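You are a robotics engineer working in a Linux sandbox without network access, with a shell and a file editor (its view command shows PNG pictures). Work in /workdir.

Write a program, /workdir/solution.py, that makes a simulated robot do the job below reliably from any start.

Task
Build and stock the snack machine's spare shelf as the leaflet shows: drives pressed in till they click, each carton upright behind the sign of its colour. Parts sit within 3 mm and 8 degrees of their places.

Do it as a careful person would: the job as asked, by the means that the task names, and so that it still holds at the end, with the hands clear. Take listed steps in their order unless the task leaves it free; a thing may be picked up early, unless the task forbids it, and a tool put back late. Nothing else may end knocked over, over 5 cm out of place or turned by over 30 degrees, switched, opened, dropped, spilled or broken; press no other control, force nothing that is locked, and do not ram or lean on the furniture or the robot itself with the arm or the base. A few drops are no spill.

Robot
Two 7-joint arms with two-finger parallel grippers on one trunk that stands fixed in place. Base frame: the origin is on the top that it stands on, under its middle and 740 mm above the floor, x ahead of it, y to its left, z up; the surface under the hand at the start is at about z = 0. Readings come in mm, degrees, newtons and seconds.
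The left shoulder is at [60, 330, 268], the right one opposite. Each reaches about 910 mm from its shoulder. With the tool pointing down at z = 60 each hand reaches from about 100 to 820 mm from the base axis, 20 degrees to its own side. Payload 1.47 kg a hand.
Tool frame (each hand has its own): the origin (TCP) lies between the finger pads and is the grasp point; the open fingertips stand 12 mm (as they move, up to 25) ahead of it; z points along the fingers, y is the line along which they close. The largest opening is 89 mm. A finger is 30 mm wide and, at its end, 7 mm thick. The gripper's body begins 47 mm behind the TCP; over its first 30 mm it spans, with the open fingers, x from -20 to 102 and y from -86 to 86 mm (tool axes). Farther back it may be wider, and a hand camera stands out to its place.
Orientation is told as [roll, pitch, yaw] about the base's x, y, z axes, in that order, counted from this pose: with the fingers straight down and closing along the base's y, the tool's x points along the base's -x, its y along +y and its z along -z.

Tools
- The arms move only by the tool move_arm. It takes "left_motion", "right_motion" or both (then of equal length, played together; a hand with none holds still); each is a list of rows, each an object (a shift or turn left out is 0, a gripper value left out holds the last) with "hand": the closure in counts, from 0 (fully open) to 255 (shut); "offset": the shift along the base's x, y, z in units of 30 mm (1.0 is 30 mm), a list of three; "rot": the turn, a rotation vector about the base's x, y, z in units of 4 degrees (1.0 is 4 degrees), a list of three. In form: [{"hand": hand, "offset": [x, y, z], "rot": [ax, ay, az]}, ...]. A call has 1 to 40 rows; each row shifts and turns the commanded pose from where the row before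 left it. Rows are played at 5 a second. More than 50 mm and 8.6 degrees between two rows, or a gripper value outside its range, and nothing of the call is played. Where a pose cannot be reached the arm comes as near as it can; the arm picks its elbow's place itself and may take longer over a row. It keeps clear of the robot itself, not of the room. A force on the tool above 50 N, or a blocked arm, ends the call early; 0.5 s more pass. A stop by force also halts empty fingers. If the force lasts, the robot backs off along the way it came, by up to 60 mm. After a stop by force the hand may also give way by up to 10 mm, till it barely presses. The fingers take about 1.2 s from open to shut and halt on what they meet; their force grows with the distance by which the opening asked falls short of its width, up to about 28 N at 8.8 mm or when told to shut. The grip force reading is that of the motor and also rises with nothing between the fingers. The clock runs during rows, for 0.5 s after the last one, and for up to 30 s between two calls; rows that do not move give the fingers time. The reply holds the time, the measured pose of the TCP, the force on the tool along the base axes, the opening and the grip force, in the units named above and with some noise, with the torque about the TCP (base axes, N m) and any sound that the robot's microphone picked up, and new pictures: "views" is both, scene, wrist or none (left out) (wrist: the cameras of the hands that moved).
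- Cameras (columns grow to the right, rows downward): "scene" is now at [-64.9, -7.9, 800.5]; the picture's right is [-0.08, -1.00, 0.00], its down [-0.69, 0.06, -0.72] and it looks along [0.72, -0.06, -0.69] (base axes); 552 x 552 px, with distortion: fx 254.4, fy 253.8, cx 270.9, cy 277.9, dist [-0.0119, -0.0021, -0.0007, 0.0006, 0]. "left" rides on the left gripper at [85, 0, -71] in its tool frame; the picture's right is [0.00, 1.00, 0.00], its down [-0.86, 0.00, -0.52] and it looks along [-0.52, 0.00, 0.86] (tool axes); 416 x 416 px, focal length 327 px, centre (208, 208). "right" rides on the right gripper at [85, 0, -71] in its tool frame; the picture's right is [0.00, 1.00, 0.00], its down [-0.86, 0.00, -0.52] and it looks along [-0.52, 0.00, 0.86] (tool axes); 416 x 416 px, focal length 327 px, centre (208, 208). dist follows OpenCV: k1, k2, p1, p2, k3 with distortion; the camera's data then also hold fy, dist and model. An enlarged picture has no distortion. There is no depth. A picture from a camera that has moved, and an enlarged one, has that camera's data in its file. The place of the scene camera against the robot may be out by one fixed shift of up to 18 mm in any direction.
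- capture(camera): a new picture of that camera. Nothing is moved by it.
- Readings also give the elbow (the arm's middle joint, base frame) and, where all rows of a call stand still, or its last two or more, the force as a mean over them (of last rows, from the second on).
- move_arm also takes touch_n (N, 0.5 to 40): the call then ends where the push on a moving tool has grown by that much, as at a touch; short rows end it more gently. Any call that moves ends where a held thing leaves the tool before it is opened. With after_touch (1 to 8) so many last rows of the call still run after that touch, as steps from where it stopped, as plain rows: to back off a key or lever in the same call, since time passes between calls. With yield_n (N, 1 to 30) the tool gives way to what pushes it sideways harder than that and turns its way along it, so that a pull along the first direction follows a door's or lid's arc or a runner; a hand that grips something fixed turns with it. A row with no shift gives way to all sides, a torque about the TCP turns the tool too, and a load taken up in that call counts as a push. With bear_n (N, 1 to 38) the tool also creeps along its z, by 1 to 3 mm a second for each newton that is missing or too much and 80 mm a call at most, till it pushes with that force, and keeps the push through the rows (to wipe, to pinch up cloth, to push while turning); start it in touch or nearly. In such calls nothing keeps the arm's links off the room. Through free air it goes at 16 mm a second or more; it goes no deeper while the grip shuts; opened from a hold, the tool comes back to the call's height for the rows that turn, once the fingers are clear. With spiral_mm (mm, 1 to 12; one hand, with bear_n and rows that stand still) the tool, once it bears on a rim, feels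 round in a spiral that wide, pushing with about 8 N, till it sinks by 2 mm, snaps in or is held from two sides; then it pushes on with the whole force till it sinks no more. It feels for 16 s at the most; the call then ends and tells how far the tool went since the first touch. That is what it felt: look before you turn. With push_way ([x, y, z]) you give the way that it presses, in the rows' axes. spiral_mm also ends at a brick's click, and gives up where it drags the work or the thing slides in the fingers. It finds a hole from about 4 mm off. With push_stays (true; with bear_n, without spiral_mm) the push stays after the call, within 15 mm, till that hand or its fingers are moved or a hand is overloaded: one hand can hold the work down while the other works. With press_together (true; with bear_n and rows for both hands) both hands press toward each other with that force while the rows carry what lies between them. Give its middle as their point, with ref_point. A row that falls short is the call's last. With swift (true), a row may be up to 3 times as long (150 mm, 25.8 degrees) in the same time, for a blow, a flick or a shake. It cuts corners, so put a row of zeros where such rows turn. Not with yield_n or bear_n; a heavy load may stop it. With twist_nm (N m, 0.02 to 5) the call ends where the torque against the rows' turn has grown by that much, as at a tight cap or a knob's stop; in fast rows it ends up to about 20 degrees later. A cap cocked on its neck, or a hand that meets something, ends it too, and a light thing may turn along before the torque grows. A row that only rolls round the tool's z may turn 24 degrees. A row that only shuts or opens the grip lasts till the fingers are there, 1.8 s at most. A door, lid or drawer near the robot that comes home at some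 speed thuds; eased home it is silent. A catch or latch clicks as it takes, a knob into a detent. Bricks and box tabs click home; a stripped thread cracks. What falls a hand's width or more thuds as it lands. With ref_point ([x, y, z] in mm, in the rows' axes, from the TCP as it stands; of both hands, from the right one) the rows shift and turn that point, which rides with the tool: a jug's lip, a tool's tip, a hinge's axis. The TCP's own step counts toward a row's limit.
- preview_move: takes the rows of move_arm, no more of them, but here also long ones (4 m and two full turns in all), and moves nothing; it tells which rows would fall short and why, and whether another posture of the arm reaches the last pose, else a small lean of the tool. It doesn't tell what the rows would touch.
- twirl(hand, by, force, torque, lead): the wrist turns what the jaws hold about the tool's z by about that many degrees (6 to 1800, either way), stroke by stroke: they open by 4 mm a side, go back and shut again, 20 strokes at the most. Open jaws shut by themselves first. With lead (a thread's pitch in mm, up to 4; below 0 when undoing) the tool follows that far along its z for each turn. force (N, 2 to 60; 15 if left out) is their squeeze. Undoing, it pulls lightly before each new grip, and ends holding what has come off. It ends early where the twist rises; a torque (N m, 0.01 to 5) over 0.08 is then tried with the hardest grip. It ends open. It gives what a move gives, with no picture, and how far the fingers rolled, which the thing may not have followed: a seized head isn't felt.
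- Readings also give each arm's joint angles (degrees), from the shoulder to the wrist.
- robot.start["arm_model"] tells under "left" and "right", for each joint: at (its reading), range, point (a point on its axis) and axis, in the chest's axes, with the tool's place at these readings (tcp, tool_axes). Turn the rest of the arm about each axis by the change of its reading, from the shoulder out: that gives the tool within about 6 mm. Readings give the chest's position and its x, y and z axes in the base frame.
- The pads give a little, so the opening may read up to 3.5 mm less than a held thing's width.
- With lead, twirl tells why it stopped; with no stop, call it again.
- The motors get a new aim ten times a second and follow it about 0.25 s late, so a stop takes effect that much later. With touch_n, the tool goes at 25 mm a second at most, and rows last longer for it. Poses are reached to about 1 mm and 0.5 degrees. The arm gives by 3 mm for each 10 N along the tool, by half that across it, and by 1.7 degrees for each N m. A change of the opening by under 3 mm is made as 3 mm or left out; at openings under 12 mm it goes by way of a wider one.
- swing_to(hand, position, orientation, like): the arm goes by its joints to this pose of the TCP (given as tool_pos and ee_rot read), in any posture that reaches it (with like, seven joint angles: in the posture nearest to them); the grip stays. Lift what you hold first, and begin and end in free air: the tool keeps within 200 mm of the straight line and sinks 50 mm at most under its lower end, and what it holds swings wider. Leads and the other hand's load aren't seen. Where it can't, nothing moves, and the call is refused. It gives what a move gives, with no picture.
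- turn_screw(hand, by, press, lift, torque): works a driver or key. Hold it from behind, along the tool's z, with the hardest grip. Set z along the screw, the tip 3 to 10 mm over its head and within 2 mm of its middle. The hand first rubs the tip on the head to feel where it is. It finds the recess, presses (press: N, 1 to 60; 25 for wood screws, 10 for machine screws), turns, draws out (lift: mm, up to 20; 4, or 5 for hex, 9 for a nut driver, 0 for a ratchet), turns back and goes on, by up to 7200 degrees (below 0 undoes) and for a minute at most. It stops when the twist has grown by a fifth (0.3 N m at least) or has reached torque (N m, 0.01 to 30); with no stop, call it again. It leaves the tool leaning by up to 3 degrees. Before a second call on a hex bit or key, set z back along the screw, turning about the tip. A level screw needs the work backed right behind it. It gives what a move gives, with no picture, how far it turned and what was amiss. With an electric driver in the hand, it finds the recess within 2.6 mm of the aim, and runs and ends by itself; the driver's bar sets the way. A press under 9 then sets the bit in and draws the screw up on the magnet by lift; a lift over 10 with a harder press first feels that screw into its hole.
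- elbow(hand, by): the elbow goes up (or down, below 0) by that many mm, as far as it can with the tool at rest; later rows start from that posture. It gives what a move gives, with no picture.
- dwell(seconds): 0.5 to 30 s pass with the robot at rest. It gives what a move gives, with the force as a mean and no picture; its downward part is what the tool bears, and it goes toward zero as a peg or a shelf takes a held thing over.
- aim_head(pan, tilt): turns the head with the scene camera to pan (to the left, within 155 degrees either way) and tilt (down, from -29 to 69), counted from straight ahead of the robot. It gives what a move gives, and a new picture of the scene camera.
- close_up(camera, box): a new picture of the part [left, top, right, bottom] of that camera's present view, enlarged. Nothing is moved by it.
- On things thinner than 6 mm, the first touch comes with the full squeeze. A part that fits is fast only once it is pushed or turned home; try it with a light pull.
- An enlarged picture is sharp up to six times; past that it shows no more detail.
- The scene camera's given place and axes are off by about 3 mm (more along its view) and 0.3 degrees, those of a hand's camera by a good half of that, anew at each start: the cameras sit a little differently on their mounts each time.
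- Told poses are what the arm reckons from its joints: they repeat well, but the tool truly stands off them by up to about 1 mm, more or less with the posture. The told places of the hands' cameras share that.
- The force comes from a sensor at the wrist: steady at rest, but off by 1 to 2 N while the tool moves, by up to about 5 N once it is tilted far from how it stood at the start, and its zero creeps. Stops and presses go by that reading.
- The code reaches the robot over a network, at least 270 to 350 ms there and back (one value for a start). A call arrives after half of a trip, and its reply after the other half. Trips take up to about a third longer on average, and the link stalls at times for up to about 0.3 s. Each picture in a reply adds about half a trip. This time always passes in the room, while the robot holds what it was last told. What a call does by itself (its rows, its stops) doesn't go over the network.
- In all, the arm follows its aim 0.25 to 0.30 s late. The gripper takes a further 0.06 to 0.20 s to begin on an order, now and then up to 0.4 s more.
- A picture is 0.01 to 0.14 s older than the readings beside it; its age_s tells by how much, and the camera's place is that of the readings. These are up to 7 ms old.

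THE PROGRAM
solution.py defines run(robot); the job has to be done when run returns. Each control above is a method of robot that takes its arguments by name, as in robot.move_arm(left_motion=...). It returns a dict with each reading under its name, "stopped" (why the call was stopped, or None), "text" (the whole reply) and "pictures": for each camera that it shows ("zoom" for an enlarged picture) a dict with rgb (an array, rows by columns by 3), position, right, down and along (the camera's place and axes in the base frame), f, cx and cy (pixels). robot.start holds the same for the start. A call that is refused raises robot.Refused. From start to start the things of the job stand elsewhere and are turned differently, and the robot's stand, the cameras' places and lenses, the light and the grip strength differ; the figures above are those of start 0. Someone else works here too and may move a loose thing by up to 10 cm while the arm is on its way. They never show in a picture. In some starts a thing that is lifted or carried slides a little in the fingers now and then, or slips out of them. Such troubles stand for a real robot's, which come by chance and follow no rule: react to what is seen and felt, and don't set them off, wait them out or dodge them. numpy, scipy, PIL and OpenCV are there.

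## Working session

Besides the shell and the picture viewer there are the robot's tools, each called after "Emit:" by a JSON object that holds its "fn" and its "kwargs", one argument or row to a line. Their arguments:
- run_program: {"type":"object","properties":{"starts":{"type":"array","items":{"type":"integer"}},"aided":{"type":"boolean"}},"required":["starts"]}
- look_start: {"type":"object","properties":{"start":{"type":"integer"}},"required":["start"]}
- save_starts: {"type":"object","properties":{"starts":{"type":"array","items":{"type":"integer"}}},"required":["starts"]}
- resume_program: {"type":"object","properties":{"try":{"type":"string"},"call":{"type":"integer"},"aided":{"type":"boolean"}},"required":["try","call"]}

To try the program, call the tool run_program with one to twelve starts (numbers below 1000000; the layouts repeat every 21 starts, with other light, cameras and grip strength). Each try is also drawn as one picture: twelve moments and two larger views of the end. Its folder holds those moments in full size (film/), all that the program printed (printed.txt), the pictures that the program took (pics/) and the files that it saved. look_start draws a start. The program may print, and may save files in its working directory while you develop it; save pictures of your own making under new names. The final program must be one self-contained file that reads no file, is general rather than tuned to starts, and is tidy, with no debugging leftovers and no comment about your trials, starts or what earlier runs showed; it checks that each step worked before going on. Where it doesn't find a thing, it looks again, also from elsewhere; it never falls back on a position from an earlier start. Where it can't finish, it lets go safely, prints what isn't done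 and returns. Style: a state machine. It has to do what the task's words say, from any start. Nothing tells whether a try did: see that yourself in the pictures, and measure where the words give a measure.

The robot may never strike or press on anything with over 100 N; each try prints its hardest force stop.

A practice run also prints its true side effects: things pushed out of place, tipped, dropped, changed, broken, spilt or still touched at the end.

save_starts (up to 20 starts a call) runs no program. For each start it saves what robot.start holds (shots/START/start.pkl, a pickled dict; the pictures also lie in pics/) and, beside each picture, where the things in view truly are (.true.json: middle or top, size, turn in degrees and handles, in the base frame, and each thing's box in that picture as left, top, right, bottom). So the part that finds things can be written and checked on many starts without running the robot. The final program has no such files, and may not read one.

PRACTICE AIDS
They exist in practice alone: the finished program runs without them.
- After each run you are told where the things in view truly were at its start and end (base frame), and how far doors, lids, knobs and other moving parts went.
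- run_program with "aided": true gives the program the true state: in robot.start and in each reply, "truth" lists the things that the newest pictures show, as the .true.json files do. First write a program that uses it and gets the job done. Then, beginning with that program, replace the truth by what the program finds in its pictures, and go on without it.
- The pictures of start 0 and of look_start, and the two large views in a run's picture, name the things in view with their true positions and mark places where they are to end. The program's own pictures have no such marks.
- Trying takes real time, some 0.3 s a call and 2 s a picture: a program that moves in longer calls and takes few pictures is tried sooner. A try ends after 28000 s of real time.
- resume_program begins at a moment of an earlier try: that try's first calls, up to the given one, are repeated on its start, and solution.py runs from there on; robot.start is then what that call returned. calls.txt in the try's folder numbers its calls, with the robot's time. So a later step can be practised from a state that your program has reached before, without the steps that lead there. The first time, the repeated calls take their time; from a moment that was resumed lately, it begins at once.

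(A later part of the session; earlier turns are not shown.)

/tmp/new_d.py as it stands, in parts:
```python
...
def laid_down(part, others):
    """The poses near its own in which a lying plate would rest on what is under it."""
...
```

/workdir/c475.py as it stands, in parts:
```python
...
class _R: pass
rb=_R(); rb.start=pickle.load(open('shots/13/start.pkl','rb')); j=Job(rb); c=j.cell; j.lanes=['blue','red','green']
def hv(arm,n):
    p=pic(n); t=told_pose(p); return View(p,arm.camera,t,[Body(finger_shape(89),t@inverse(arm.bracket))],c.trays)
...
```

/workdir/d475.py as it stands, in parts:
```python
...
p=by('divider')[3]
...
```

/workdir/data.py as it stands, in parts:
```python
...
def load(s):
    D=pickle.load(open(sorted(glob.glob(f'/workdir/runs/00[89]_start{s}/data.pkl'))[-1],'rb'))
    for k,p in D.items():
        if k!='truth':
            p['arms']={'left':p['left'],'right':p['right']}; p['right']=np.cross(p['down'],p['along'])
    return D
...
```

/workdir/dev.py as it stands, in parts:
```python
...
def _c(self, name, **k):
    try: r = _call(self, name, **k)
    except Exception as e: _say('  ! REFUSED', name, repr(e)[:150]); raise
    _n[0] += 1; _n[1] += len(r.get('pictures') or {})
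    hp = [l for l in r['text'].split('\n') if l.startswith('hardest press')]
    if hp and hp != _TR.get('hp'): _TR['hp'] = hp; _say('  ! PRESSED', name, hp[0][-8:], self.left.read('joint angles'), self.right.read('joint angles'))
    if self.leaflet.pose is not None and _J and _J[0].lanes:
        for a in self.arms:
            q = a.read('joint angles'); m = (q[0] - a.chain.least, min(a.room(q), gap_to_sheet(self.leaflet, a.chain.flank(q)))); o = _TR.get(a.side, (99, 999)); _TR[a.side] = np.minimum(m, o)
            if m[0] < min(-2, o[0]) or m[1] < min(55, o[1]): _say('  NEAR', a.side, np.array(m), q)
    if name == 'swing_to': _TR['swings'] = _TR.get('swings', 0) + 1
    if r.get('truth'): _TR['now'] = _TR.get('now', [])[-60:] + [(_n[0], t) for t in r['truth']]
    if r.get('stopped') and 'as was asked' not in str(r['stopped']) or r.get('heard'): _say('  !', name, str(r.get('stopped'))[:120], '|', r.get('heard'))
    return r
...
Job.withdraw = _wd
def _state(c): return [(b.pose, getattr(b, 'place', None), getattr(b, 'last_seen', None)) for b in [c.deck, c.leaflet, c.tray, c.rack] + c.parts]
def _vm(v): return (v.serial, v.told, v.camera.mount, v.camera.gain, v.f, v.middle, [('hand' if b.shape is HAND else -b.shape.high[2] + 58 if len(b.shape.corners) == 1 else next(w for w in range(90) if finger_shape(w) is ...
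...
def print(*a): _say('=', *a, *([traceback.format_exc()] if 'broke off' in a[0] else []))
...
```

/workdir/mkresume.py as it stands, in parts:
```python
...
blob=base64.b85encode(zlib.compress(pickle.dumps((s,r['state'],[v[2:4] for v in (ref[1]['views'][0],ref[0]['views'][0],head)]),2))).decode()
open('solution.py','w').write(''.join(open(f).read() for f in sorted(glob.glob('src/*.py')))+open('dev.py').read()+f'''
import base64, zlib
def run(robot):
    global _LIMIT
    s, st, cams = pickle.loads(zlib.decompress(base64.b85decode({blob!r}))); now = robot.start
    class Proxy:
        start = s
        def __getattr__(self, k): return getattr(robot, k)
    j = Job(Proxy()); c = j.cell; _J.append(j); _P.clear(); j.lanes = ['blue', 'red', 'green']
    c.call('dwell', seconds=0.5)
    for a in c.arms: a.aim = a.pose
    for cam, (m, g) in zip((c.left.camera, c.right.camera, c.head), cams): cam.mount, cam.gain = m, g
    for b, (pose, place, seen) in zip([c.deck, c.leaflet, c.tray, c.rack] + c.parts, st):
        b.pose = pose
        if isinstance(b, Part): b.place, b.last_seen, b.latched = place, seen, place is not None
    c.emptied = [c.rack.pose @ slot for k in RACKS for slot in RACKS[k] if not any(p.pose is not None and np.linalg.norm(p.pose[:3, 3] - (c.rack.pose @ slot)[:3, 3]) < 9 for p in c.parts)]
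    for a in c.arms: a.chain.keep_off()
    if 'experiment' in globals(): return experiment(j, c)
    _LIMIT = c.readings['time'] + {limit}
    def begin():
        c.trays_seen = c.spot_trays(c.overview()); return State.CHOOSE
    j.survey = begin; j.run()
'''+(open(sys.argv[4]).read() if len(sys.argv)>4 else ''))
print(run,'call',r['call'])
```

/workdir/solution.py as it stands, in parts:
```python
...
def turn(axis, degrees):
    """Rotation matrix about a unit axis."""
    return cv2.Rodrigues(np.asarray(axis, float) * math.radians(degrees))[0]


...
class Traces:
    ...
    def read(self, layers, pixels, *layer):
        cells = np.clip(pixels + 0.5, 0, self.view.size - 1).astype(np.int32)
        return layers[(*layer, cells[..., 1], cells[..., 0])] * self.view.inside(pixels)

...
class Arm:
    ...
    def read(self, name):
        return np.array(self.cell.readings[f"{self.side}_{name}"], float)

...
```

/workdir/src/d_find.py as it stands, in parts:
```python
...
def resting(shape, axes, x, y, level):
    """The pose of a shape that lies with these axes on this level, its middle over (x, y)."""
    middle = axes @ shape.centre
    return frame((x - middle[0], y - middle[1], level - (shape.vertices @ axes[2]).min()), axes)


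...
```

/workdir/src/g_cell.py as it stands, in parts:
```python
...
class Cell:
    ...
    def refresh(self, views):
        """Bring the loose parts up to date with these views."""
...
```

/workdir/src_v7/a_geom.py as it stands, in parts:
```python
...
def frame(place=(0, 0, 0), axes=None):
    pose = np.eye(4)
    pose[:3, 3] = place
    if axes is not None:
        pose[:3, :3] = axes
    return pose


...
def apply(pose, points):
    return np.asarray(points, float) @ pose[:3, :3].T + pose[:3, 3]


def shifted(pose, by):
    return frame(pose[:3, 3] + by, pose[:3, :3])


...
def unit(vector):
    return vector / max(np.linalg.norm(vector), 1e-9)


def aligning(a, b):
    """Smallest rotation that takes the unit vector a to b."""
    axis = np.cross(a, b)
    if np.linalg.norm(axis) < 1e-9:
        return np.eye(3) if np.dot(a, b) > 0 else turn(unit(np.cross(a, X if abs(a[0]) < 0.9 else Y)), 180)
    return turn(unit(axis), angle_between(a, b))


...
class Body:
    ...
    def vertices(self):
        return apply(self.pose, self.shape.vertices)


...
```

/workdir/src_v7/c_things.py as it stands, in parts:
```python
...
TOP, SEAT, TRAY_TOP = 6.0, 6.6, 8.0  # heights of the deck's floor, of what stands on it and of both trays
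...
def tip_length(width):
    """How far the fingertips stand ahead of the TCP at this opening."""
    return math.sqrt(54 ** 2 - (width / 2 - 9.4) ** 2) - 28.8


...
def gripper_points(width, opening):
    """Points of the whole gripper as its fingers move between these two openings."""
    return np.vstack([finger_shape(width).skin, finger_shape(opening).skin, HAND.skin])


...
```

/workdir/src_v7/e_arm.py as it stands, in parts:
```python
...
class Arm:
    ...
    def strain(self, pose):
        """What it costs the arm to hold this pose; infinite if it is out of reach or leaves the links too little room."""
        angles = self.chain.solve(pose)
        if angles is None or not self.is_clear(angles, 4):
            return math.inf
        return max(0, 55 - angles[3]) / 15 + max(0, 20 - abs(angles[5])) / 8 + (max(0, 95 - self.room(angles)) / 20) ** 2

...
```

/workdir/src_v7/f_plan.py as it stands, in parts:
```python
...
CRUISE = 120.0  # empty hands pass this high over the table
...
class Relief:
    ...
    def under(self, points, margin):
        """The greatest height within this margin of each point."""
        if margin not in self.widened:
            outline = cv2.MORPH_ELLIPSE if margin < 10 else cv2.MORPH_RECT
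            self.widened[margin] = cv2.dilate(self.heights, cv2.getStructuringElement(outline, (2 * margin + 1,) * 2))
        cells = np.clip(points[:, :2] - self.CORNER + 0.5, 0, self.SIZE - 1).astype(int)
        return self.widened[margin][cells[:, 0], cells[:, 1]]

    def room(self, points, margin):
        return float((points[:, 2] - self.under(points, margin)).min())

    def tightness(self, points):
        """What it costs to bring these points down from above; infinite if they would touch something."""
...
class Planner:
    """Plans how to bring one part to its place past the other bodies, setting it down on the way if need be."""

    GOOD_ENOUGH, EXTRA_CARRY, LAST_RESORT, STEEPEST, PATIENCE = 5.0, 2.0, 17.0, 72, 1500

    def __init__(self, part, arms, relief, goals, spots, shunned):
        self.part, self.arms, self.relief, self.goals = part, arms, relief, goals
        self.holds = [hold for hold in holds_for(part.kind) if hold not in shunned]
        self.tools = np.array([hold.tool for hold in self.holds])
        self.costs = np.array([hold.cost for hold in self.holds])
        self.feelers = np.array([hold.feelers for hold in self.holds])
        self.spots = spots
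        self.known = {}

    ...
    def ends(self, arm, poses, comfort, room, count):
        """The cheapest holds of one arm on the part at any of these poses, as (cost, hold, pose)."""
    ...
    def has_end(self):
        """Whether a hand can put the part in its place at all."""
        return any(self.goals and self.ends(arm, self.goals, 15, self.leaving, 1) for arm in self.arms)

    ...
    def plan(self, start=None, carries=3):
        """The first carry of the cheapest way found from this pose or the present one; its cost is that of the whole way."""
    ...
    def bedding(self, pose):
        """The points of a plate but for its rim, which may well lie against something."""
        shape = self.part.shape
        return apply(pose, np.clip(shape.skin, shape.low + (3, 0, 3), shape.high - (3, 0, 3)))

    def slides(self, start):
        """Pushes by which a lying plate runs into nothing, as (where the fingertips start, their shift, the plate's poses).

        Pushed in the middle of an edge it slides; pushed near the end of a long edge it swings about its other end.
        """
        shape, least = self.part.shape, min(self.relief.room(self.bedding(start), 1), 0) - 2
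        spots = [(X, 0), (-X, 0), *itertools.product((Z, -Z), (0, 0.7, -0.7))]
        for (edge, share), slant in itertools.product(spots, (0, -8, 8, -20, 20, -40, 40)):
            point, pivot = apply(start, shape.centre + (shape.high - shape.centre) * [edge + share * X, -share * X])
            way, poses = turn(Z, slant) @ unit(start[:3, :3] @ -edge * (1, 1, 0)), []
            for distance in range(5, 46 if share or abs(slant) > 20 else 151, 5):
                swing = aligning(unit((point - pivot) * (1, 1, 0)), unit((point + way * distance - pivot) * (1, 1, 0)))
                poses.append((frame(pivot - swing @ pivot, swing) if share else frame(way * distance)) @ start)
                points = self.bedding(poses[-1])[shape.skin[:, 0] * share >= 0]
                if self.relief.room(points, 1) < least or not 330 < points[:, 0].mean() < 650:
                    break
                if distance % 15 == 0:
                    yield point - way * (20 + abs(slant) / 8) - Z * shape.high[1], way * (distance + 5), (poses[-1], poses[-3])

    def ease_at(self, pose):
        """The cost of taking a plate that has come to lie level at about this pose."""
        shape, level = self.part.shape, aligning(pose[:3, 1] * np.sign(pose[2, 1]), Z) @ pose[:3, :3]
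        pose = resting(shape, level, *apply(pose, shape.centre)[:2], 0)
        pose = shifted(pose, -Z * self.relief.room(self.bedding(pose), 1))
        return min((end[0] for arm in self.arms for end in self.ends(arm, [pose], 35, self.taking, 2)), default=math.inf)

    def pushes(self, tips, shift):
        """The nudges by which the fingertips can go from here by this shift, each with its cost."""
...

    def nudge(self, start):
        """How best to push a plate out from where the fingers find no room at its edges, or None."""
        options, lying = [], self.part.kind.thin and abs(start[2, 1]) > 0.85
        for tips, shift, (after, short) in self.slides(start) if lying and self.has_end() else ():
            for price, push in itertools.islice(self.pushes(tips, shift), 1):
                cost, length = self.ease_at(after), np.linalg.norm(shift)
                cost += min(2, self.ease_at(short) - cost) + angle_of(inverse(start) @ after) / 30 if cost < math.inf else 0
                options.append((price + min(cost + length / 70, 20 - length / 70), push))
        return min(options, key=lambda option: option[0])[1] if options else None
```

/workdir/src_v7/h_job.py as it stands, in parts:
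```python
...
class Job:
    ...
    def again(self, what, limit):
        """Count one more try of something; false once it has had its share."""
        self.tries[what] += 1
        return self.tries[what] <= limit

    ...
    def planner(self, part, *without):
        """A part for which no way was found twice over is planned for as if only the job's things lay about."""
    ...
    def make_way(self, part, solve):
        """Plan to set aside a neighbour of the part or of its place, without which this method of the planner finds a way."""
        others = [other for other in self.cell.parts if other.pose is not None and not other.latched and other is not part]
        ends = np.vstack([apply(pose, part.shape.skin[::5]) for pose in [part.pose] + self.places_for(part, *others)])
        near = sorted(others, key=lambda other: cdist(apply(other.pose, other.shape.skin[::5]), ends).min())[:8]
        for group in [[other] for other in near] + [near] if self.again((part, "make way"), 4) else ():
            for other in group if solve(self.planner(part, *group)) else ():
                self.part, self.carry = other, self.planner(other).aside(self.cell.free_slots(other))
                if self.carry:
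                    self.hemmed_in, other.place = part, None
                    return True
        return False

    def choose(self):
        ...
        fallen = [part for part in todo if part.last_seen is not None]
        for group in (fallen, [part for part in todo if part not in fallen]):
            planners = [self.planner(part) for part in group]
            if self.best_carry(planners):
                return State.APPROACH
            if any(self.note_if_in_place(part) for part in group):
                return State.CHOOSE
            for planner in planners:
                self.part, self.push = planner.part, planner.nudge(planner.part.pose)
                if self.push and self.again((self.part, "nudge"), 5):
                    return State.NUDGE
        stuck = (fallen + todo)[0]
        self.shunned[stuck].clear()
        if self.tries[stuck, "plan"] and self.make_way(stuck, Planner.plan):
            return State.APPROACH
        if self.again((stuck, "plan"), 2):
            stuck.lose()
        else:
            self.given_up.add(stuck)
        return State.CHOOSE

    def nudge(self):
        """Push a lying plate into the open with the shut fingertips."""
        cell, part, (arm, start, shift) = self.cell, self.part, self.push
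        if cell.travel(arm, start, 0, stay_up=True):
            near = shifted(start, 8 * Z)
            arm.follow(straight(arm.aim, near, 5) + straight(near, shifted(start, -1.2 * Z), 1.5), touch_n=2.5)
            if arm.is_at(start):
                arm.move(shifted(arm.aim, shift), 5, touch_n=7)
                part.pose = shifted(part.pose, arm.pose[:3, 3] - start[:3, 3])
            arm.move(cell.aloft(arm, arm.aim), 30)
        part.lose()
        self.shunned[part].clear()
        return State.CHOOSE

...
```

```bash
cd /workdir; cat > n475.py <<'EOF'
from d475 import *
p.pose=pickle.load(open('p475.pkl','rb')); pl=j.planner(p)
print(p.vertices[[0,4,5,9,10,14]])
for tips,shift,(after,short) in pl.slides(p.pose):
    if abs(shift[0])<abs(shift[1]) or abs(tips[0]-419)<70 or round(np.linalg.norm(shift))%45!=5: continue
    o=[]
    for side in (1,-1):
        arm=c.right
        first = frame(tips + Z * tip_length(0), np.column_stack([side * unit(shift), np.cross(side * unit(shift), Z), -Z]))
        points = np.vstack([apply(shifted(first, shift * share), gripper_points(0, 0)) for share in np.linspace(0, 1, 8)])
        r=points[:,2]-pl.relief.under(points,1)
        o.append((2 * pl.relief.tightness(points[points[:, 2] > tips[2] + 20]),round(r.min(),1),points[r.argmin()],[round(arm.strain(shifted(first, by)),1) for by in (0 * Z, shift, CRUISE * Z)]))
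    print(tips,shift,o,'ease %.1f'%pl.ease_at(after))
EOF
python3 n475.py | head -70
```

```text
[[ 354.1 -231.     5.9]
 [ 354.3 -204.6   30.4]
 [ 354.1 -233.     8.1]
 [ 354.3 -206.6   32.6]
 [ 484.1 -232.3    6.2]
 [ 484.3 -205.9   30.7]]
[ 504.1 -224.7   13.9] [-50.    0.5   0. ] [(inf, np.float64(-4.9), array([ 450.4, -191.4,   62.8]), [0.0, 0.0, 0.0]), (inf, np.float64(-4.9), array([ 450.4, -191.4,   62.8]), [0.0, 0.0, 0.0])] ease 1.0
[ 505.  -221.8   13.9] [-49.6  -6.5   0. ] [(inf, np.float64(-1.7), array([ 468.5, -208.4,   52.9]), [inf, inf, inf]), (inf, np.float64(-1.7), array([ 468.4, -208.4,   52.9]), [0.0, 0.0, 0.0])] ease 2.6
[ 505.4 -217.1   13.9] [-47.2 -16.6   0. ] [(inf, np.float64(-0.5), array([ 473.9, -209.1,   52.9]), [inf, inf, inf]), (inf, np.float64(-0.5), array([ 473.9, -209.1,   52.9]), [0.0, 0.0, 0.0])] ease 5.1
[ 505.4 -217.1   13.9] [-89.6 -31.6   0. ] [(inf, np.float64(-0.5), array([ 473.8, -209.1,   52.9]), [inf, inf, inf]), (inf, np.float64(-0.5), array([ 473.8, -209.1,   52.9]), [0.0, 0.0, 0.0])] ease 1.8
[ 503.5 -208.7   13.9] [-38.6 -31.7   0. ] [(inf, np.float64(-17.0), array([ 483.3, -208.4,   24.9]), [0.0, 0.0, 0.0]), (inf, np.float64(-17.0), array([ 483.3, -208.4,   24.9]), [0.0, 0.0, 0.0])] ease 2.6
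[ 334.2 -223.    13.7] [50.  -0.5  0. ] [(inf, np.float64(-0.3), array([ 376.5, -203. ,   54.3]), [0.0, 0.0, 0.0]), (inf, np.float64(-0.3), array([ 376.5, -203. ,   54.3]), [0.0, 0.0, 0.0])] ease 1.6
[ 334.2 -223.    13.7] [95. -1.  0.] [(inf, np.float64(-2.0), array([ 424.2, -205.9,   52.7]), [0.0, 0.0, 0.0]), (inf, np.float64(-2.0), array([ 424.2, -205.9,   52.7]), [0.0, 0.0, 0.0])] ease 1.0
[ 334.2 -223.    13.7] [140.   -1.4   0. ] [(inf, np.float64(-4.5), array([ 448.5, -188.9,   64.2]), [0.0, 0.0, 0.0]), (inf, np.float64(-4.6), array([ 452.5, -189. ,   64.2]), [0.0, 0.0, 0.0])] ease 4.1
[ 333.4 -220.1   13.7] [49.4 -7.5  0. ] [(inf, np.float64(1.3), array([ 363.9, -201.5,   55.9]), [0.0, 0.0, 0.0]), (inf, np.float64(1.3), array([ 363.9, -201.5,   55.9]), [0.0, 0.0, 0.0])] ease 2.3
[ 333.1 -215.3   13.7] [ 46.8 -17.6   0. ] [(5.0, np.float64(1.9), array([ 362.3, -201.8,   55.9]), [0.0, 0.0, 0.0]), (5.0, np.float64(1.9), array([ 362.3, -201.8,   55.9]), [0.0, 0.0, 0.0])] ease 5.4
[ 335.2 -206.9   13.7] [ 38.  -32.5   0. ] [(inf, np.float64(-0.3), array([ 357.5, -202.4,   52.7]), [0.0, 0.0, 0.0]), (inf, np.float64(-0.3), array([ 357.5, -202.4,   52.7]), [0.0, 0.0, 0.0])] ease 3.4
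```

```bash
cd /workdir; cp solution.py solution_v7_final.py; python3 - <<'EOF'
import re
f='src/f_plan.py'; s=open(f).read()
old=s[s.index('    def slides(self, start):'):s.index('            way, poses = turn(Z, slant)')]
new='''    def slides(self, start):
        """Pushes by which a lying plate runs into nothing, as (where the fingertips start, their shift, the plate's poses).

        Pushed in the middle of an edge it slides; pushed near the end of a long edge it swings about its other end.
        A plate that is propped up against something is pushed only lengthwise, near its foot.
        """
        shape, least = self.part.shape, min(self.relief.room(self.bedding(start), 1), 0) - 2
        propped = abs(start[2, 1]) < self.LYING
        foot = -0.4 * np.sign(start[2, 2]) * Z if propped else 0
        spots = [(X, 0), (-X, 0), *itertools.product(() if propped else (Z, -Z), (0, 0.7, -0.7))]
        for (edge, share), slant in itertools.product(spots, (0, -8, 8, -20, 20, -40, 40)):
            point, pivot = apply(start, shape.centre + (shape.high - shape.centre) * [edge + share * X + foot, -share * X])
'''
s=s.replace(old,new)
s=s.replace('''= 5.0, 2.0, 17.0, 72, 1500
''','''= 5.0, 2.0, 17.0, 72, 1500
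    LYING, PROPPED = 0.85, 0.5  # the least cosines of the slope of a plate that lies, and of one that is propped up
''')
old=s[s.index('    def nudge(self, start):'):s.index('            for price, push in itertools.islice(self.pushes')]
new='''    def nudge(self):
        """How best to push a plate out from where the fingers find no room at its edges, or None."""
        options, start = [], self.part.pose
        down = self.part.kind.thin and abs(start[2, 1]) > (self.PROPPED if abs(start[2, 0]) < 0.25 else self.LYING)
        for tips, shift, (after, short) in self.slides(start) if down and self.has_end() else ():
'''
s=s.replace(old,new); open(f,'w').write(s)
f='src/h_job.py'; s=open(f).read()
s=s.replace('planner.nudge(planner.part.pose)','planner.nudge()')
s=s.replace('''self.again((part, "make way"), 4)''','''self.again((part, solve), 4)''')
s=s.replace('''and self.make_way(stuck, Planner.plan):''','''and (self.make_way(stuck, Planner.plan) or self.make_way(stuck, Planner.nudge)):''')
open(f,'w').write(s)
EOF
diff -r src src_v7; cat > n475.py <<'EOF'
from d475 import *
p.pose=pickle.load(open('p475.pkl','rb')); pl=j.planner(p)
for tips,shift,(after,short) in pl.slides(p.pose):
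    r=list(itertools.islice(pl.pushes(tips,shift),1))
    if r and round(np.linalg.norm(shift))%30==5: print(tips,shift,'price %.1f'%r[0][0],r[0][1].arm.side,'ease %.1f %.1f'%(pl.ease_at(after),pl.ease_at(short)))
t=time.time(); n=pl.nudge(); print(n and (n.start[:3,3],n.shift),time.time()-t)
t=time.time(); print(j.make_way(p,Planner.nudge),j.part.centre,j.carry.target[:3,3],time.time()-t)
EOF
python3 n475.py | head -50
```

```text
diff -r src/f_plan.py src_v7/f_plan.py
153d152
<     LYING, PROPPED = 0.85, 0.5  # the least cosines of the slope of a plate that lies, and of one that is propped up
357d355
<         A plate that is propped up against something is pushed only lengthwise, near its foot.
360,362c358
<         propped = abs(start[2, 1]) < self.LYING
<         foot = -0.4 * np.sign(start[2, 2]) * Z if propped else 0
<         spots = [(X, 0), (-X, 0), *itertools.product(() if propped else (Z, -Z), (0, 0.7, -0.7))]
---
>         spots = [(X, 0), (-X, 0), *itertools.product((Z, -Z), (0, 0.7, -0.7))]
364c360
<             point, pivot = apply(start, shape.centre + (shape.high - shape.centre) * [edge + share * X + foot, -share * X])
---
>             point, pivot = apply(start, shape.centre + (shape.high - shape.centre) * [edge + share * X, -share * X])
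392c388
<     def nudge(self):
---
>     def nudge(self, start):
394,396c390,391
<         options, start = [], self.part.pose
<         down = self.part.kind.thin and abs(start[2, 1]) > (self.PROPPED if abs(start[2, 0]) < 0.25 else self.LYING)
<         for tips, shift, (after, short) in self.slides(start) if down and self.has_end() else ():
---
>         options, lying = [], self.part.kind.thin and abs(start[2, 1]) > 0.85
>         for tips, shift, (after, short) in self.slides(start) if lying and self.has_end() else ():
diff -r src/h_job.py src_v7/h_job.py
150c150
<         for group in [[other] for other in near] + [near] if self.again((part, solve), 4) else ():
---
>         for group in [[other] for other in near] + [near] if self.again((part, "make way"), 4) else ():
186c186
<                 self.part, self.push = planner.part, planner.nudge()
---
>                 self.part, self.push = planner.part, planner.nudge(planner.part.pose)
191c191
<         if self.tries[stuck, "plan"] and (self.make_way(stuck, Planner.plan) or self.make_way(stuck, Planner.nudge)):
---
>         if self.tries[stuck, "plan"] and self.make_way(stuck, Planner.plan):
None 0.898892879486084
True [ 417.  -202.6   30.6] [ 421.4 -406.7    8. ] 2.803438425064087
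```

```bash
cd /workdir; cat > n475.py <<'EOF'
from d475 import *
p.pose=pickle.load(open('p475.pkl','rb')); pl=j.planner(p)
for tips,shift,(after,short) in pl.slides(p.pose):
    if round(np.linalg.norm(shift))%45!=5: continue
    o=[]
    for side in (1,):
        arm=c.right
        first = frame(tips + Z * tip_length(0), np.column_stack([side * unit(shift), np.cross(side * unit(shift), Z), -Z]))
        points = np.vstack([apply(shifted(first, shift * share), gripper_points(0, 0)) for share in np.linspace(0, 1, 8)])
        r=points[:,2]-pl.relief.under(points,1)
        o.append((2 * pl.relief.tightness(points[points[:, 2] > tips[2] + 20]),float(round(r.min(),1)),points[r.argmin()]))
    print(tips,shift,o,'ease %.1f'%pl.ease_at(after))
EOF
python3 n475.py | head -50
```

```text
[ 504.1 -231.8    7.4] [-50.    0.5   0. ] [(inf, -6.6, array([ 451.8, -191.1,   61.2]))] ease 1.0
[ 504.9 -228.9    7.4] [-49.6  -6.5   0. ] [(inf, -3.3, array([ 467.9, -208.1,   51.4]))] ease 2.6
[ 505.3 -224.1    7.4] [-47.2 -16.6   0. ] [(inf, -2.1, array([ 475.1, -207.8,   51.4]))] ease 5.1
[ 505.3 -224.1    7.4] [-89.6 -31.6   0. ] [(inf, -2.0, array([ 474.4, -207.4,   51.8]))] ease 1.8
[ 503.4 -215.7    7.4] [-38.6 -31.7   0. ] [(inf, -3.1, array([ 476.9, -207.8,   49.7]))] ease 2.6
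[ 334.1 -230.     7.1] [50.  -0.5  0. ] [(inf, -1.9, array([ 375.1, -202.6,   52.7]))] ease 1.6
[ 334.1 -230.     7.1] [95. -1.  0.] [(inf, -3.5, array([ 414.8, -205.5,   51.1]))] ease 1.0
[ 334.1 -230.     7.1] [140.   -1.4   0. ] [(inf, -6.7, array([ 448.5, -190.4,   61.3]))] ease 4.1
[ 333.3 -227.1    7.1] [49.4 -7.5  0. ] [(inf, -0.9, array([ 362.2, -239.6,    7.1]))] ease 2.3
[ 333.  -222.3    7.1] [ 46.8 -17.6   0. ] [(inf, -0.9, array([ 356.3, -239.6,    7.1]))] ease 5.4
[ 335.1 -214.     7.1] [ 38.  -32.5   0. ] [(inf, -2.3, array([ 359.6, -200.7,   51.5]))] ease 3.4
```

```bash
cd /workdir; python3 - <<'EOF'
f='src/f_plan.py'; s=open(f).read()
s=s.replace('''        propped = abs(start[2, 1]) < self.LYING
        foot = -0.4 * np.sign(start[2, 2]) * Z if propped else 0
        spots = [(X, 0), (-X, 0), *itertools.product(() if propped else (Z, -Z), (0, 0.7, -0.7))]
''','''        spots = [(X, 0), (-X, 0), *itertools.product((Z, -Z) if abs(start[2, 1]) > self.LYING else (), (0, 0.7, -0.7))]
''').replace('edge + share * X + foot,','edge + share * X,').replace('pushed only lengthwise, near its foot.','pushed only lengthwise.')
open(f,'w').write(s)
EOF
cat > mk475.py <<'EOF'
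from d475 import *
import base64,zlib
s=pickle.load(open('shots/13/start.pkl','rb')); s={k:v for k,v in s.items() if k not in ('truth','text')}
s['pictures']={k:{a:(np.zeros_like(b) if a=='rgb' else b) for a,b in q.items()} for k,q in s['pictures'].items()}
p.last_seen=np.array([420,-230,25.])
st=[(b.pose,getattr(b,'place',None),getattr(b,'last_seen',None)) for b in [c.deck,c.leaflet,c.tray,c.rack]+c.parts]
blob=base64.b85encode(zlib.compress(pickle.dumps((s,st,cams),2))).decode()
t=open('mkresume.py').read(); t=t[t.index("import base64, zlib\ndef run"):t.index("'''+(open(sys.argv[4])")].replace('{blob!r}',repr(blob)).replace('{limit}',sys.argv[1]).replace('_P.clear();','_P.clear(); globals()["_LEAN"]=0;').replace("seen, place is not None","seen, place is not None and b.kind.name=='drive'")
open('solution.py','w').write(''.join(open(f).read() for f in sorted(glob.glob('src/*.py')))+open('dev.py').read()+t)
EOF
python3 mk475.py 450; tail -22 solution.py | cut -c1-200
```

```text
Job.run = _run
import base64, zlib
def run(robot):
    global _LIMIT
    s, st, cams = pickle.loads(zlib.decompress(base64.b85decode('c%1Fpd7M?{c{uQ4KvdiljnNoIjb^lp3u@fLok;X1qQs0#MrDK<7??qr;an~P8gz(Z6L1#+H=^Q(3ZhZm81lYN(=<zyHch%WOS9E9N!v7C(k4Ck+;fL3Zeu@b{`mdA-|@rTx#xM8
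    class Proxy:
        start = s
        def __getattr__(self, k): return getattr(robot, k)
    j = Job(Proxy()); c = j.cell; _J.append(j); _P.clear(); globals()["_LEAN"]=0; j.lanes = ['blue', 'red', 'green']
    c.call('dwell', seconds=0.5)
    for a in c.arms: a.aim = a.pose
    for cam, (m, g) in zip((c.left.camera, c.right.camera, c.head), cams): cam.mount, cam.gain = m, g
    for b, (pose, place, seen) in zip([c.deck, c.leaflet, c.tray, c.rack] + c.parts, st):
        b.pose = pose
        if isinstance(b, Part): b.place, b.last_seen, b.latched = place, seen, place is not None and b.kind.name=='drive'
    c.emptied = [c.rack.pose @ slot for k in RACKS for slot in RACKS[k] if not any(p.pose is not None and np.linalg.norm(p.pose[:3, 3] - (c.rack.pose @ slot)[:3, 3]) < 9 for p in c.parts)]
    for a in c.arms: a.chain.keep_off()
    if 'experiment' in globals(): return experiment(j, c)
    _LIMIT = c.readings['time'] + 450
    def begin():
        c.trays_seen = c.spot_trays(c.overview()); return State.CHOOSE
    j.survey = begin; j.run()
```

Emit:
{"fn": "resume_program", "kwargs": {
  "try": "033_start475",
  "call": 312
}}

```text
start 475: the program ran to its end; ended at 1129 s after 178 calls; force stops 0; side effects: lanes divider1 is still touched; picture: runs/034_start475/film.png
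truly, at the start (base frame, mm): snack shelf deck middle [439.0, -75.0, 10.0], turned 87.0 degrees; lane divider middle [420.0, -465.0, 32.0], turned 90.0 degrees; lane divider middle [420.0, -405.0, 32.0], turned 90.0 degrees; lane divider middle [420.0, -345.0, 32.0], turned 90.0 degrees; lane divider middle [420.0, -285.0, 32.0], turned 90.0 degrees; front guard middle [540.0, -375.0, 25.0], turned 90.0 degrees; blue lane sign middle [600.0, -290.0, 22.0], turned 90.0 degrees; red lane sign middle [600.0, -460.0, 22.0], turned 90.0 degrees; green lane sign middle [600.0, -375.0, 22.0], turned 90.0 degrees; orange snack pusher middle [619.0, 10.0, 31.0], turned 17.0 degrees; blue snack carton middle [395.0, 320.0, 56.0], turned 90.0 degrees; orange snack pusher middle [503.0, 308.0, 39.0], turned 125.0 degrees; red snack carton middle [395.0, 150.0, 56.0], turned 90.0 degrees; orange snack pusher middle [657.0, 250.0, 36.0], turned -119.0 degrees; green snack carton middle [395.0, 235.0, 56.0], turned 90.0 degrees; lane drive middle [607.0, 167.0, 23.0], turned -1.0 degrees
truly, at the end (base frame, mm): snack shelf deck middle [439.0, -75.0, 10.0], turned 87.0 degrees; lane divider middle [433.0, -222.0, 18.0], turned 90.0 degrees; lane divider middle [422.0, -466.0, 58.0], turned -91.0 degrees; lane divider middle [433.0, 53.0, 31.0], turned -94.0 degrees; lane divider middle [418.0, -199.0, 31.0], turned 87.0 degrees; front guard middle [540.0, -375.0, 25.0], turned 90.0 degrees; blue lane sign middle [600.0, -290.0, 22.0], turned 90.0 degrees; red lane sign middle [600.0, -460.0, 22.0], turned 90.0 degrees; green lane sign middle [600.0, -375.0, 22.0], turned 90.0 degrees; orange snack pusher middle [650.0, -70.0, 31.0], turned -60.0 degrees; blue snack carton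 middle [395.0, 320.0, 56.0], turned 90.0 degrees; orange snack pusher middle [591.0, -10.0, 31.0], turned -120.0 degrees; red snack carton middle [395.0, 150.0, 56.0], turned 90.0 degrees; orange snack pusher middle [447.0, 9.0, 38.0], turned 87.0 degrees; green snack carton middle [395.0, 235.0, 56.0], turned 90.0 degrees; lane drive middle [370.0, -156.0, 27.0], turned -94.0 degrees
[1127 #178] = DEV TIME LIMIT {'SEARCH': 7, 'NUDGE': 5, 'GRASP': 3} [ 94.8 113.7] [ 3.2 62.4] 3
```

```bash
cd /workdir; cp solution_v7_final.py solution.py; md5sum solution.py; grep -v "trays\|follow_deck\|sight_load" runs/034_start475/log.txt | cut -c1-230 | head -120
```

```text
551d289fba368f4d98ebea1b70b8e698  solution.py
[677 #4] SURVEY > CHOOSE  cpu 0
[677 #4] CHOOSE > SEARCH  cpu 0
[695 #12]    refresh r0 found divider [ 419.2 -221.1   18.3] [-0.02, 0.77, 0.63] | missing 
[703 #15] SEARCH > CHOOSE  cpu 6
[703 #15] CHOOSE > NUDGE divider [ 419.2 -221.1   18.3] right by [18.8 -6.8  0. ] cpu 1
[717 #19] NUDGE > CHOOSE  cpu 0
[717 #19] CHOOSE > SEARCH  cpu 0
[736 #28]    refresh r1 found divider [ 433.1 -222.4   17.6] [-0.01, 0.75, 0.66] | missing 
[743 #31] SEARCH > CHOOSE  cpu 6
[743 #31] CHOOSE > NUDGE divider [ 433.1 -222.4   17.6] right by [-20.    0.1   0. ] cpu 2
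[760 #35] NUDGE > CHOOSE  cpu 0
[760 #35] CHOOSE > SEARCH  cpu 0
[780 #44]    refresh r2 found divider [ 417.2 -221.7   18.8] [0.01, -0.76, 0.65] | missing 
[789 #47] SEARCH > CHOOSE  cpu 7
[789 #47] CHOOSE > NUDGE divider [ 417.2 -221.7   18.8] right by [19.8 -2.7  0. ] cpu 2
[805 #51] NUDGE > CHOOSE  cpu 0
[805 #51] CHOOSE > SEARCH  cpu 0
[823 #60]    refresh r3 found divider [ 432.  -222.8   17.8] [0.01, -0.75, 0.66] | missing 
[831 #63] SEARCH > CHOOSE  cpu 5
[831 #63] CHOOSE > NUDGE divider [ 432.  -222.8   17.8] right by [-18.8   6.8   0. ] cpu 2
[848 #67] NUDGE > CHOOSE  cpu 0
[848 #67] CHOOSE > SEARCH  cpu 0
[869 #77]    confirm r5 blue sign True 1.0 [ 601.6 -292.3   22. ] moved [-0.4  0.5 -0.  -0.  -0.1  0. ]
[869 #77]    refresh r4 found divider [ 417.8 -222.3   16.9] [-0.0, -0.72, 0.69] | missing 
[878 #80] SEARCH > CHOOSE  cpu 7
[878 #80] CHOOSE > NUDGE divider [ 417.8 -222.3   16.9] right by [19.8 -2.7  0. ] cpu 2
[893 #84] NUDGE > CHOOSE  cpu 0
[893 #84] CHOOSE > SEARCH  cpu 0
[911 #93]    refresh r6 found divider [ 432.5 -222.8   17.7] [-0.01, 0.75, 0.66] | missing 
[918 #96] SEARCH > CHOOSE  cpu 5
[918 #96] CHOOSE > CHOOSE  cpu 2
[918 #96] CHOOSE > SEARCH  cpu 0
[937 #104]    refresh r7 found divider [ 432.3 -222.9   17.6] [-0.01, 0.75, 0.66] | missing 
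[944 #107] SEARCH > CHOOSE  cpu 5
[944 #107]   MAKEWAY divider plan False False cpu 2
[944 #107]   MAKEWAY divider nudge True divider cpu 2
[944 #107] CHOOSE > APPROACH divider [ 417.  -202.6   30.6] right to stage [ 421.7 -346.7    8. ] cost 2.0 w3 open 31/15 tilt 0/0 tcp [ 0.   0.  57.6] cpu 7
[956 #110]    confirm r8 divider False 0.66 [ 417.  -202.6   30.6] moved [  8.1   0.2  -0.8   5.1 -29.4   3.4]
[956 #110] APPROACH > CHOOSE  cpu 0
[956 #110]   MAKEWAY divider plan False False cpu 2
[956 #110]   MAKEWAY divider nudge True pusher cpu 3
[956 #110] CHOOSE > APPROACH pusher [ 435.  -161.    37.7] right to stage [590. -10.   0.] cost 1.1 w5 open 21/17 tilt 10/10 tcp [ -6.5 -17.6  67.8] cpu 8
[970 #113]    confirm r9 pusher True 0.84 [ 435.8 -161.4   37.1] moved [ 0.8 -0.4 -0.5  0.  -0.  -0. ]
[970 #113] APPROACH > GRASP  cpu 0
[980 #117] GRASP > CARRY_OVER width 4.8 F [-0.2 -0.2 -0.6] grip 26.0 cpu 0
[985 #118] CARRY_OVER > ALIGN width 4.8 F [-0.3 -0.6 -0.3] grip 26.2 cpu 0
[994 #124] ALIGN > INSERT  cpu 1
[1000 #126]   touch right at [578.7   5.2  66.5] short [ 0.   0.3 13. ] F [-0.3 -0.5  0.6] T [0.07, -0.02, 0.02]
[1000 #126] INSERT > RELEASE off seat [ 0.   0.3 -1. ] F [-0.3 -0.5  0.6] cpu 0
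[1004 #128] RELEASE > CHECK  cpu 0
[1005 #130]    confirm r12 pusher True 1.0 [589.8  -9.8  31.1] moved [-0.2  0.2 -0.2 -0.  -0.   0.5]
[1005 #130] CHECK > REVIEW  cpu 0
[1016 #135]    sits_right r14 pusher True 0.95 off [-0.5 -0.1 -0.1 -0.2  0.6  0.1] lean 0.0
[1016 #135]    sits_right r15 pusher True 0.94 off [-0.2 -0.5 -0.1 -0.3  0.1 -0.1] lean 0.0
[1016 #135]    sits_right r16 divider True 0.83 off [-0.1 -1.8  0.   1.5  0.7 -2.4] lean 0.0
[1016 #135]    sits_right r17 divider True 0.68 off [ 0.   0.5 -0.   0.9 -0.  -1.6] lean 0.0
[1016 #135] REVIEW > CHOOSE  cpu 3
[1016 #135]   MAKEWAY divider plan False False cpu 2
[1016 #135]   MAKEWAY divider nudge True pusher cpu 3
[1016 #135] CHOOSE > APPROACH pusher [441.1 -75.8  37.7] right to stage [650. -70.   0.] cost 1.1 w5 open 21/17 tilt 10/10 tcp [ -6.5 -17.6  67.8] cpu 8
[1033 #138]    confirm r18 pusher True 0.95 [440.8 -75.9  37.1] moved [-0.3 -0.1 -0.6  0.  -0.   0.2]
[1033 #138] APPROACH > GRASP  cpu 0
[1042 #142] GRASP > CARRY_OVER width 4.8 F [ 0.  -0.1 -0.7] grip 26.3 cpu 0
[1048 #143] CARRY_OVER > ALIGN width 4.8 F [ 0.  -0.2 -0.7] grip 26.6 cpu 0
[1058 #149] ALIGN > INSERT  cpu 0
[1063 #151]   touch right at [631.4 -72.5  67.6] short [ 0.1  0.5 13.3] F [ 0.4 -0.4  0.2] T [0.07, 0.01, 0.01]
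[1063 #151] INSERT > RELEASE off seat [ 0.1  0.5 -0.7] F [ 0.4 -0.4  0.2] cpu 0
[1066 #153] RELEASE > CHECK  cpu 0
[1068 #155]    confirm r21 pusher True 1.0 [649.3 -69.8  31.1] moved [-0.7  0.2 -0.2 -0.  -0.   0.2]
[1068 #155] CHECK > REVIEW  cpu 0
[1077 #159]    sits_right r23 pusher True 0.96 off [-0.2 -0.6 -0.1 -0.2  0.  -0.2] lean 0.0
[1077 #159]    sits_right r24 divider True 0.91 off [-0.3 -1.9 -0.   4.4  0.2 -0.5] lean 0.0
[1077 #159]    sits_right r25 divider True 0.9 off [-0.6  0.5 -0.  -1.  -0.1 -2.6] lean 0.0
[1077 #159] REVIEW > CHOOSE  cpu 2
[1077 #159]   MAKEWAY divider plan False False cpu 2
[1077 #159]   MAKEWAY divider nudge True divider cpu 5
[1077 #159] CHOOSE > APPROACH divider [428.2 -32.4  30.6] right to stage [ 421.1 -466.7    8. ] cost 0.8 w3 open 31/15 tilt 0/0 tcp [ 0.   0.  44.1] cpu 11
[1096 #162]    confirm r26 divider True 1.0 [430.4 -31.8  30. ] moved [ 2.2  0.6 -0.6  0.  -0.  -0.4]
[1096 #162] APPROACH > GRASP  cpu 0
[1105 #166] GRASP > CARRY_OVER width 2.8 F [ 0.  -0.4 -0.9] grip 25.0 cpu 0
[1118 #170] CARRY_OVER > ALIGN width 2.8 F [ 0.2 -0.2 -0.6] grip 24.7 cpu 0
[1127 #178] ALIGN > INSERT  cpu 1
[1127 #178] = DEV TIME LIMIT
```

```bash
cd /workdir; cp src_v7/*.py src/; python3 - <<'EOF'
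f='src/f_plan.py'; s=open(f).read()
old=s[s.index('    def ease_at(self, pose):'):s.index('            points = np.vstack([apply(shifted(first, shift * share)')]
new='''    def laid_down(self, pose):
        """The pose of a plate that has come to lie level at about this pose."""
        shape, level = self.part.shape, aligning(pose[:3, 1] * np.sign(pose[2, 1]), Z) @ pose[:3, :3]
        pose = resting(shape, level, *apply(pose, shape.centre)[:2], 0)
        return shifted(pose, -Z * self.relief.room(self.bedding(pose), 1))

    def ease_at(self, pose):
        """The cost of taking a plate that has come to lie level at about this pose."""
        poses = [self.laid_down(pose)]
        return min((end[0] for arm in self.arms for end in self.ends(arm, poses, 35, self.taking, 2)), default=math.inf)

    def pushes(self, tips, shift, ahead=-Z):
        """The nudges by which fingers that point along `ahead` can go from here by this shift, each with its cost."""
        for arm, side in itertools.product(self.arms[::1 if tips[1] > 0 else -1], (1, -1)):
            axes = np.column_stack([side * unit(shift), np.cross(ahead, side * unit(shift)), ahead])
            first = frame(tips - ahead * tip_length(0), axes)
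'''
s=s.replace(old,new)
s=s.replace('''        return min(options, key=lambda option: option[0])[1] if options else None
''','''        return min(options, key=lambda option: option[0])[1] if options else None

    def unprop(self, start):
        """How best to push a plate that leans on something lengthwise, past the end of that, so that it comes down; or None."""
        if not (self.part.kind.thin and 0.5 < abs(start[2, 1]) <= 0.85 and abs(start[2, 0]) < 0.25 and self.has_end()):
            return None
        shape, centre, options = self.part.shape, apply(start, self.part.shape.centre), []
        uphill = unit(-start[:3, 1] * np.sign(start[2, 1]) * (1, 1, 0))
        foot = self.bedding(start)[self.bedding(start)[:, 2] < centre[2] + 6]
        for way, lean in itertools.product((np.cross(uphill, Z), np.cross(Z, uphill)), (0.25, 0.5)):
            for distance in range(20, 201, 5):
                if (self.relief.room(foot + way * distance, 1) < min(self.relief.room(foot, 1), 0) - 5
                        or not 330 < (centre + way * distance)[0] < 650):
                    break
                if self.laid_down(shifted(start, way * (distance - 15)))[2, 3] < centre[2] + 5:
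                    tips, shift = centre - way * (shape.high[0] + 20), way * (distance + 5)
                    options += [(price + distance / 70, push) for price, push in self.pushes(tips, shift, unit(lean * uphill - Z))]
                    break
        return min(options, key=lambda option: option[0])[1] if options else None
''')
open(f,'w').write(s)
f='src/h_job.py'; s=open(f).read()
s=s.replace('''                self.part, self.push = planner.part, planner.nudge(planner.part.pose)
''','''                self.part = planner.part
                self.push = planner.nudge(self.part.pose) or planner.unprop(self.part.pose)
''').replace('"""Push a lying plate into the open with the shut fingertips."""','"""Push a fallen plate into the open with the shut fingertips."""')
open(f,'w').write(s)
EOF
diff -r src src_v7 | grep -c '^[<>]'; cat > n475.py <<'EOF'
from d475 import *
P=[pickle.load(open('p475.pkl','rb'))]
for ns in((360,363,365),(379,381,385)):
    p.pose=None; c.refresh([hv(c.right,n) for n in ns]); P.append(p.pose)
for q in P:
    p.pose=q; pl=j.planner(p); t=time.time(); n=pl.unprop(q)
    print(p.centre,pl.relief.room(pl.bedding(q)[pl.bedding(q)[:,2]<p.centre[2]+6],1),n and (n.arm.side,n.start[:3,3],n.start[:3,2].round(2).tolist(),n.shift,np.linalg.det(n.start[:3,:3]).round(3)),round(time.time()-t,1))
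    if n:
        p.pose=pl.laid_down(shifted(q,n.shift-5*unit(n.shift))); pl=j.planner(p); r=pl.plan(); m=pl.nudge(p.pose); print('   then',p.centre,r and r.cost,m and m.shift)
a=np.column_stack([X,np.cross(X,Z),-Z]); b=np.column_stack([X,np.cross(-Z,X),-Z]); print(np.abs(a-b).max())
EOF
python3 n475.py
```

```text
42
[ 419.1 -223.9   15.3] -6.010953948022497 ('right', array([ 334. , -233.7,   37.1]), [0.01, 0.45, -0.89], array([150. ,  -1.9,   0. ]), np.float64(1.0)) 0.2
   then [ 564.1 -225.7   17.5] 5.168121694659451 [27.  22.2  0. ]
[ 419.1 -223.2   16.3] -0.22694364459616057 None 0.0
[ 419.  -223.8   15.6] -5.7067854780124385 ('right', array([ 333.9, -233.6,   37.4]), [0.01, 0.45, -0.89], array([150. ,  -1.9,   0. ]), np.float64(1.0)) 0.1
   then [ 564.  -225.6   17.5] 5.168121694659449 [26.9 22.3  0. ]
0.0
```

```bash
cd /workdir; python3 - <<'EOF'
f='src/f_plan.py'; s=open(f).read()
s=s.replace('''                if (self.relief.room(foot + way * distance, 1) < min(self.relief.room(foot, 1), 0) - 5
                        or not 330 < (centre + way * distance)[0] < 650):
''','''                if self.relief.room(foot + way * distance, 1) < -TRAY_TOP - 2 or not 330 < (centre + way * distance)[0] < 650:
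''')
open(f,'w').write(s)
EOF
python3 n475.py; python3 mk475.py 330
```

```text
[ 419.1 -223.9   15.3] -6.010953948022497 ('right', array([ 334. , -233.7,   37.1]), [0.01, 0.45, -0.89], array([150. ,  -1.9,   0. ]), np.float64(1.0)) 0.3
   then [ 564.1 -225.7   17.5] 5.168121694659451 [27.  22.2  0. ]
[ 419.1 -223.2   16.3] -0.22694364459616057 ('right', array([ 334. , -232.7,   38.1]), [0.01, 0.45, -0.89], array([150. ,  -2.4,   0. ]), np.float64(1.0)) 0.2
   then [ 564.1 -225.5    9.5] 6.953835980373736 [-13.3 -15.    0. ]
[ 419.  -223.8   15.6] -5.7067854780124385 ('right', array([ 333.9, -233.6,   37.4]), [0.01, 0.45, -0.89], array([150. ,  -1.9,   0. ]), np.float64(1.0)) 0.2
   then [ 564.  -225.6   17.5] 5.168121694659449 [26.9 22.3  0. ]
0.0
```

Emit:
{"fn": "resume_program", "kwargs": {
  "try": "033_start475",
  "call": 312
}}

```text
start 475: the program ran to its end; ended at 1018 s after 127 calls; force stops 0; side effects: none; picture: runs/035_start475/film.png
truly, at the start (base frame, mm): snack shelf deck middle [439.0, -75.0, 10.0], turned 87.0 degrees; lane divider middle [420.0, -465.0, 32.0], turned 90.0 degrees; lane divider middle [420.0, -405.0, 32.0], turned 90.0 degrees; lane divider middle [420.0, -345.0, 32.0], turned 90.0 degrees; lane divider middle [420.0, -285.0, 32.0], turned 90.0 degrees; front guard middle [540.0, -375.0, 25.0], turned 90.0 degrees; blue lane sign middle [600.0, -290.0, 22.0], turned 90.0 degrees; red lane sign middle [600.0, -460.0, 22.0], turned 90.0 degrees; green lane sign middle [600.0, -375.0, 22.0], turned 90.0 degrees; orange snack pusher middle [619.0, 10.0, 31.0], turned 17.0 degrees; blue snack carton middle [395.0, 320.0, 56.0], turned 90.0 degrees; orange snack pusher middle [503.0, 308.0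, 39.0], turned 125.0 degrees; red snack carton middle [395.0, 150.0, 56.0], turned 90.0 degrees; orange snack pusher middle [657.0, 250.0, 36.0], turned -119.0 degrees; green snack carton middle [395.0, 235.0, 56.0], turned 90.0 degrees; lane drive middle [607.0, 167.0, 23.0], turned -1.0 degrees
truly, at the end (base frame, mm): snack shelf deck middle [439.0, -75.0, 10.0], turned 87.0 degrees; lane divider middle [547.0, -219.0, 14.0], turned 90.0 degrees; lane divider middle [429.0, -32.0, 31.0], turned 86.0 degrees; lane divider middle [421.0, -465.0, 32.0], turned 90.0 degrees; lane divider middle [418.0, -199.0, 31.0], turned 87.0 degrees; front guard middle [540.0, -375.0, 25.0], turned 90.0 degrees; blue lane sign middle [600.0, -290.0, 22.0], turned 90.0 degrees; red lane sign middle [600.0, -460.0, 22.0], turned 90.0 degrees; green lane sign middle [600.0, -375.0, 22.0], turned 90.0 degrees; orange snack pusher middle [441.0, -76.0, 38.0], turned 87.0 degrees; blue snack carton middle [395.0, 320.0, 56.0], turned 90.0 degrees; orange snack pusher middle [436.0, -161.0, 38.0], turned 86.0 degrees; red snack carton middle [395.0, 150.0, 56.0], turned 90.0 degrees; orange snack pusher middle [447.0, 9.0, 38.0], turned 87.0 degrees; green snack carton middle [395.0, 235.0, 56.0], turned 90.0 degrees; lane drive middle [370.0, -156.0, 27.0], turned -94.0 degrees
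[1017 #127] = DEV TIME LIMIT {'SEARCH': 7, 'NUDGE': 1, 'GRASP': 1} [ 92.2 109.7] [ 6.6 67.3] 5
```

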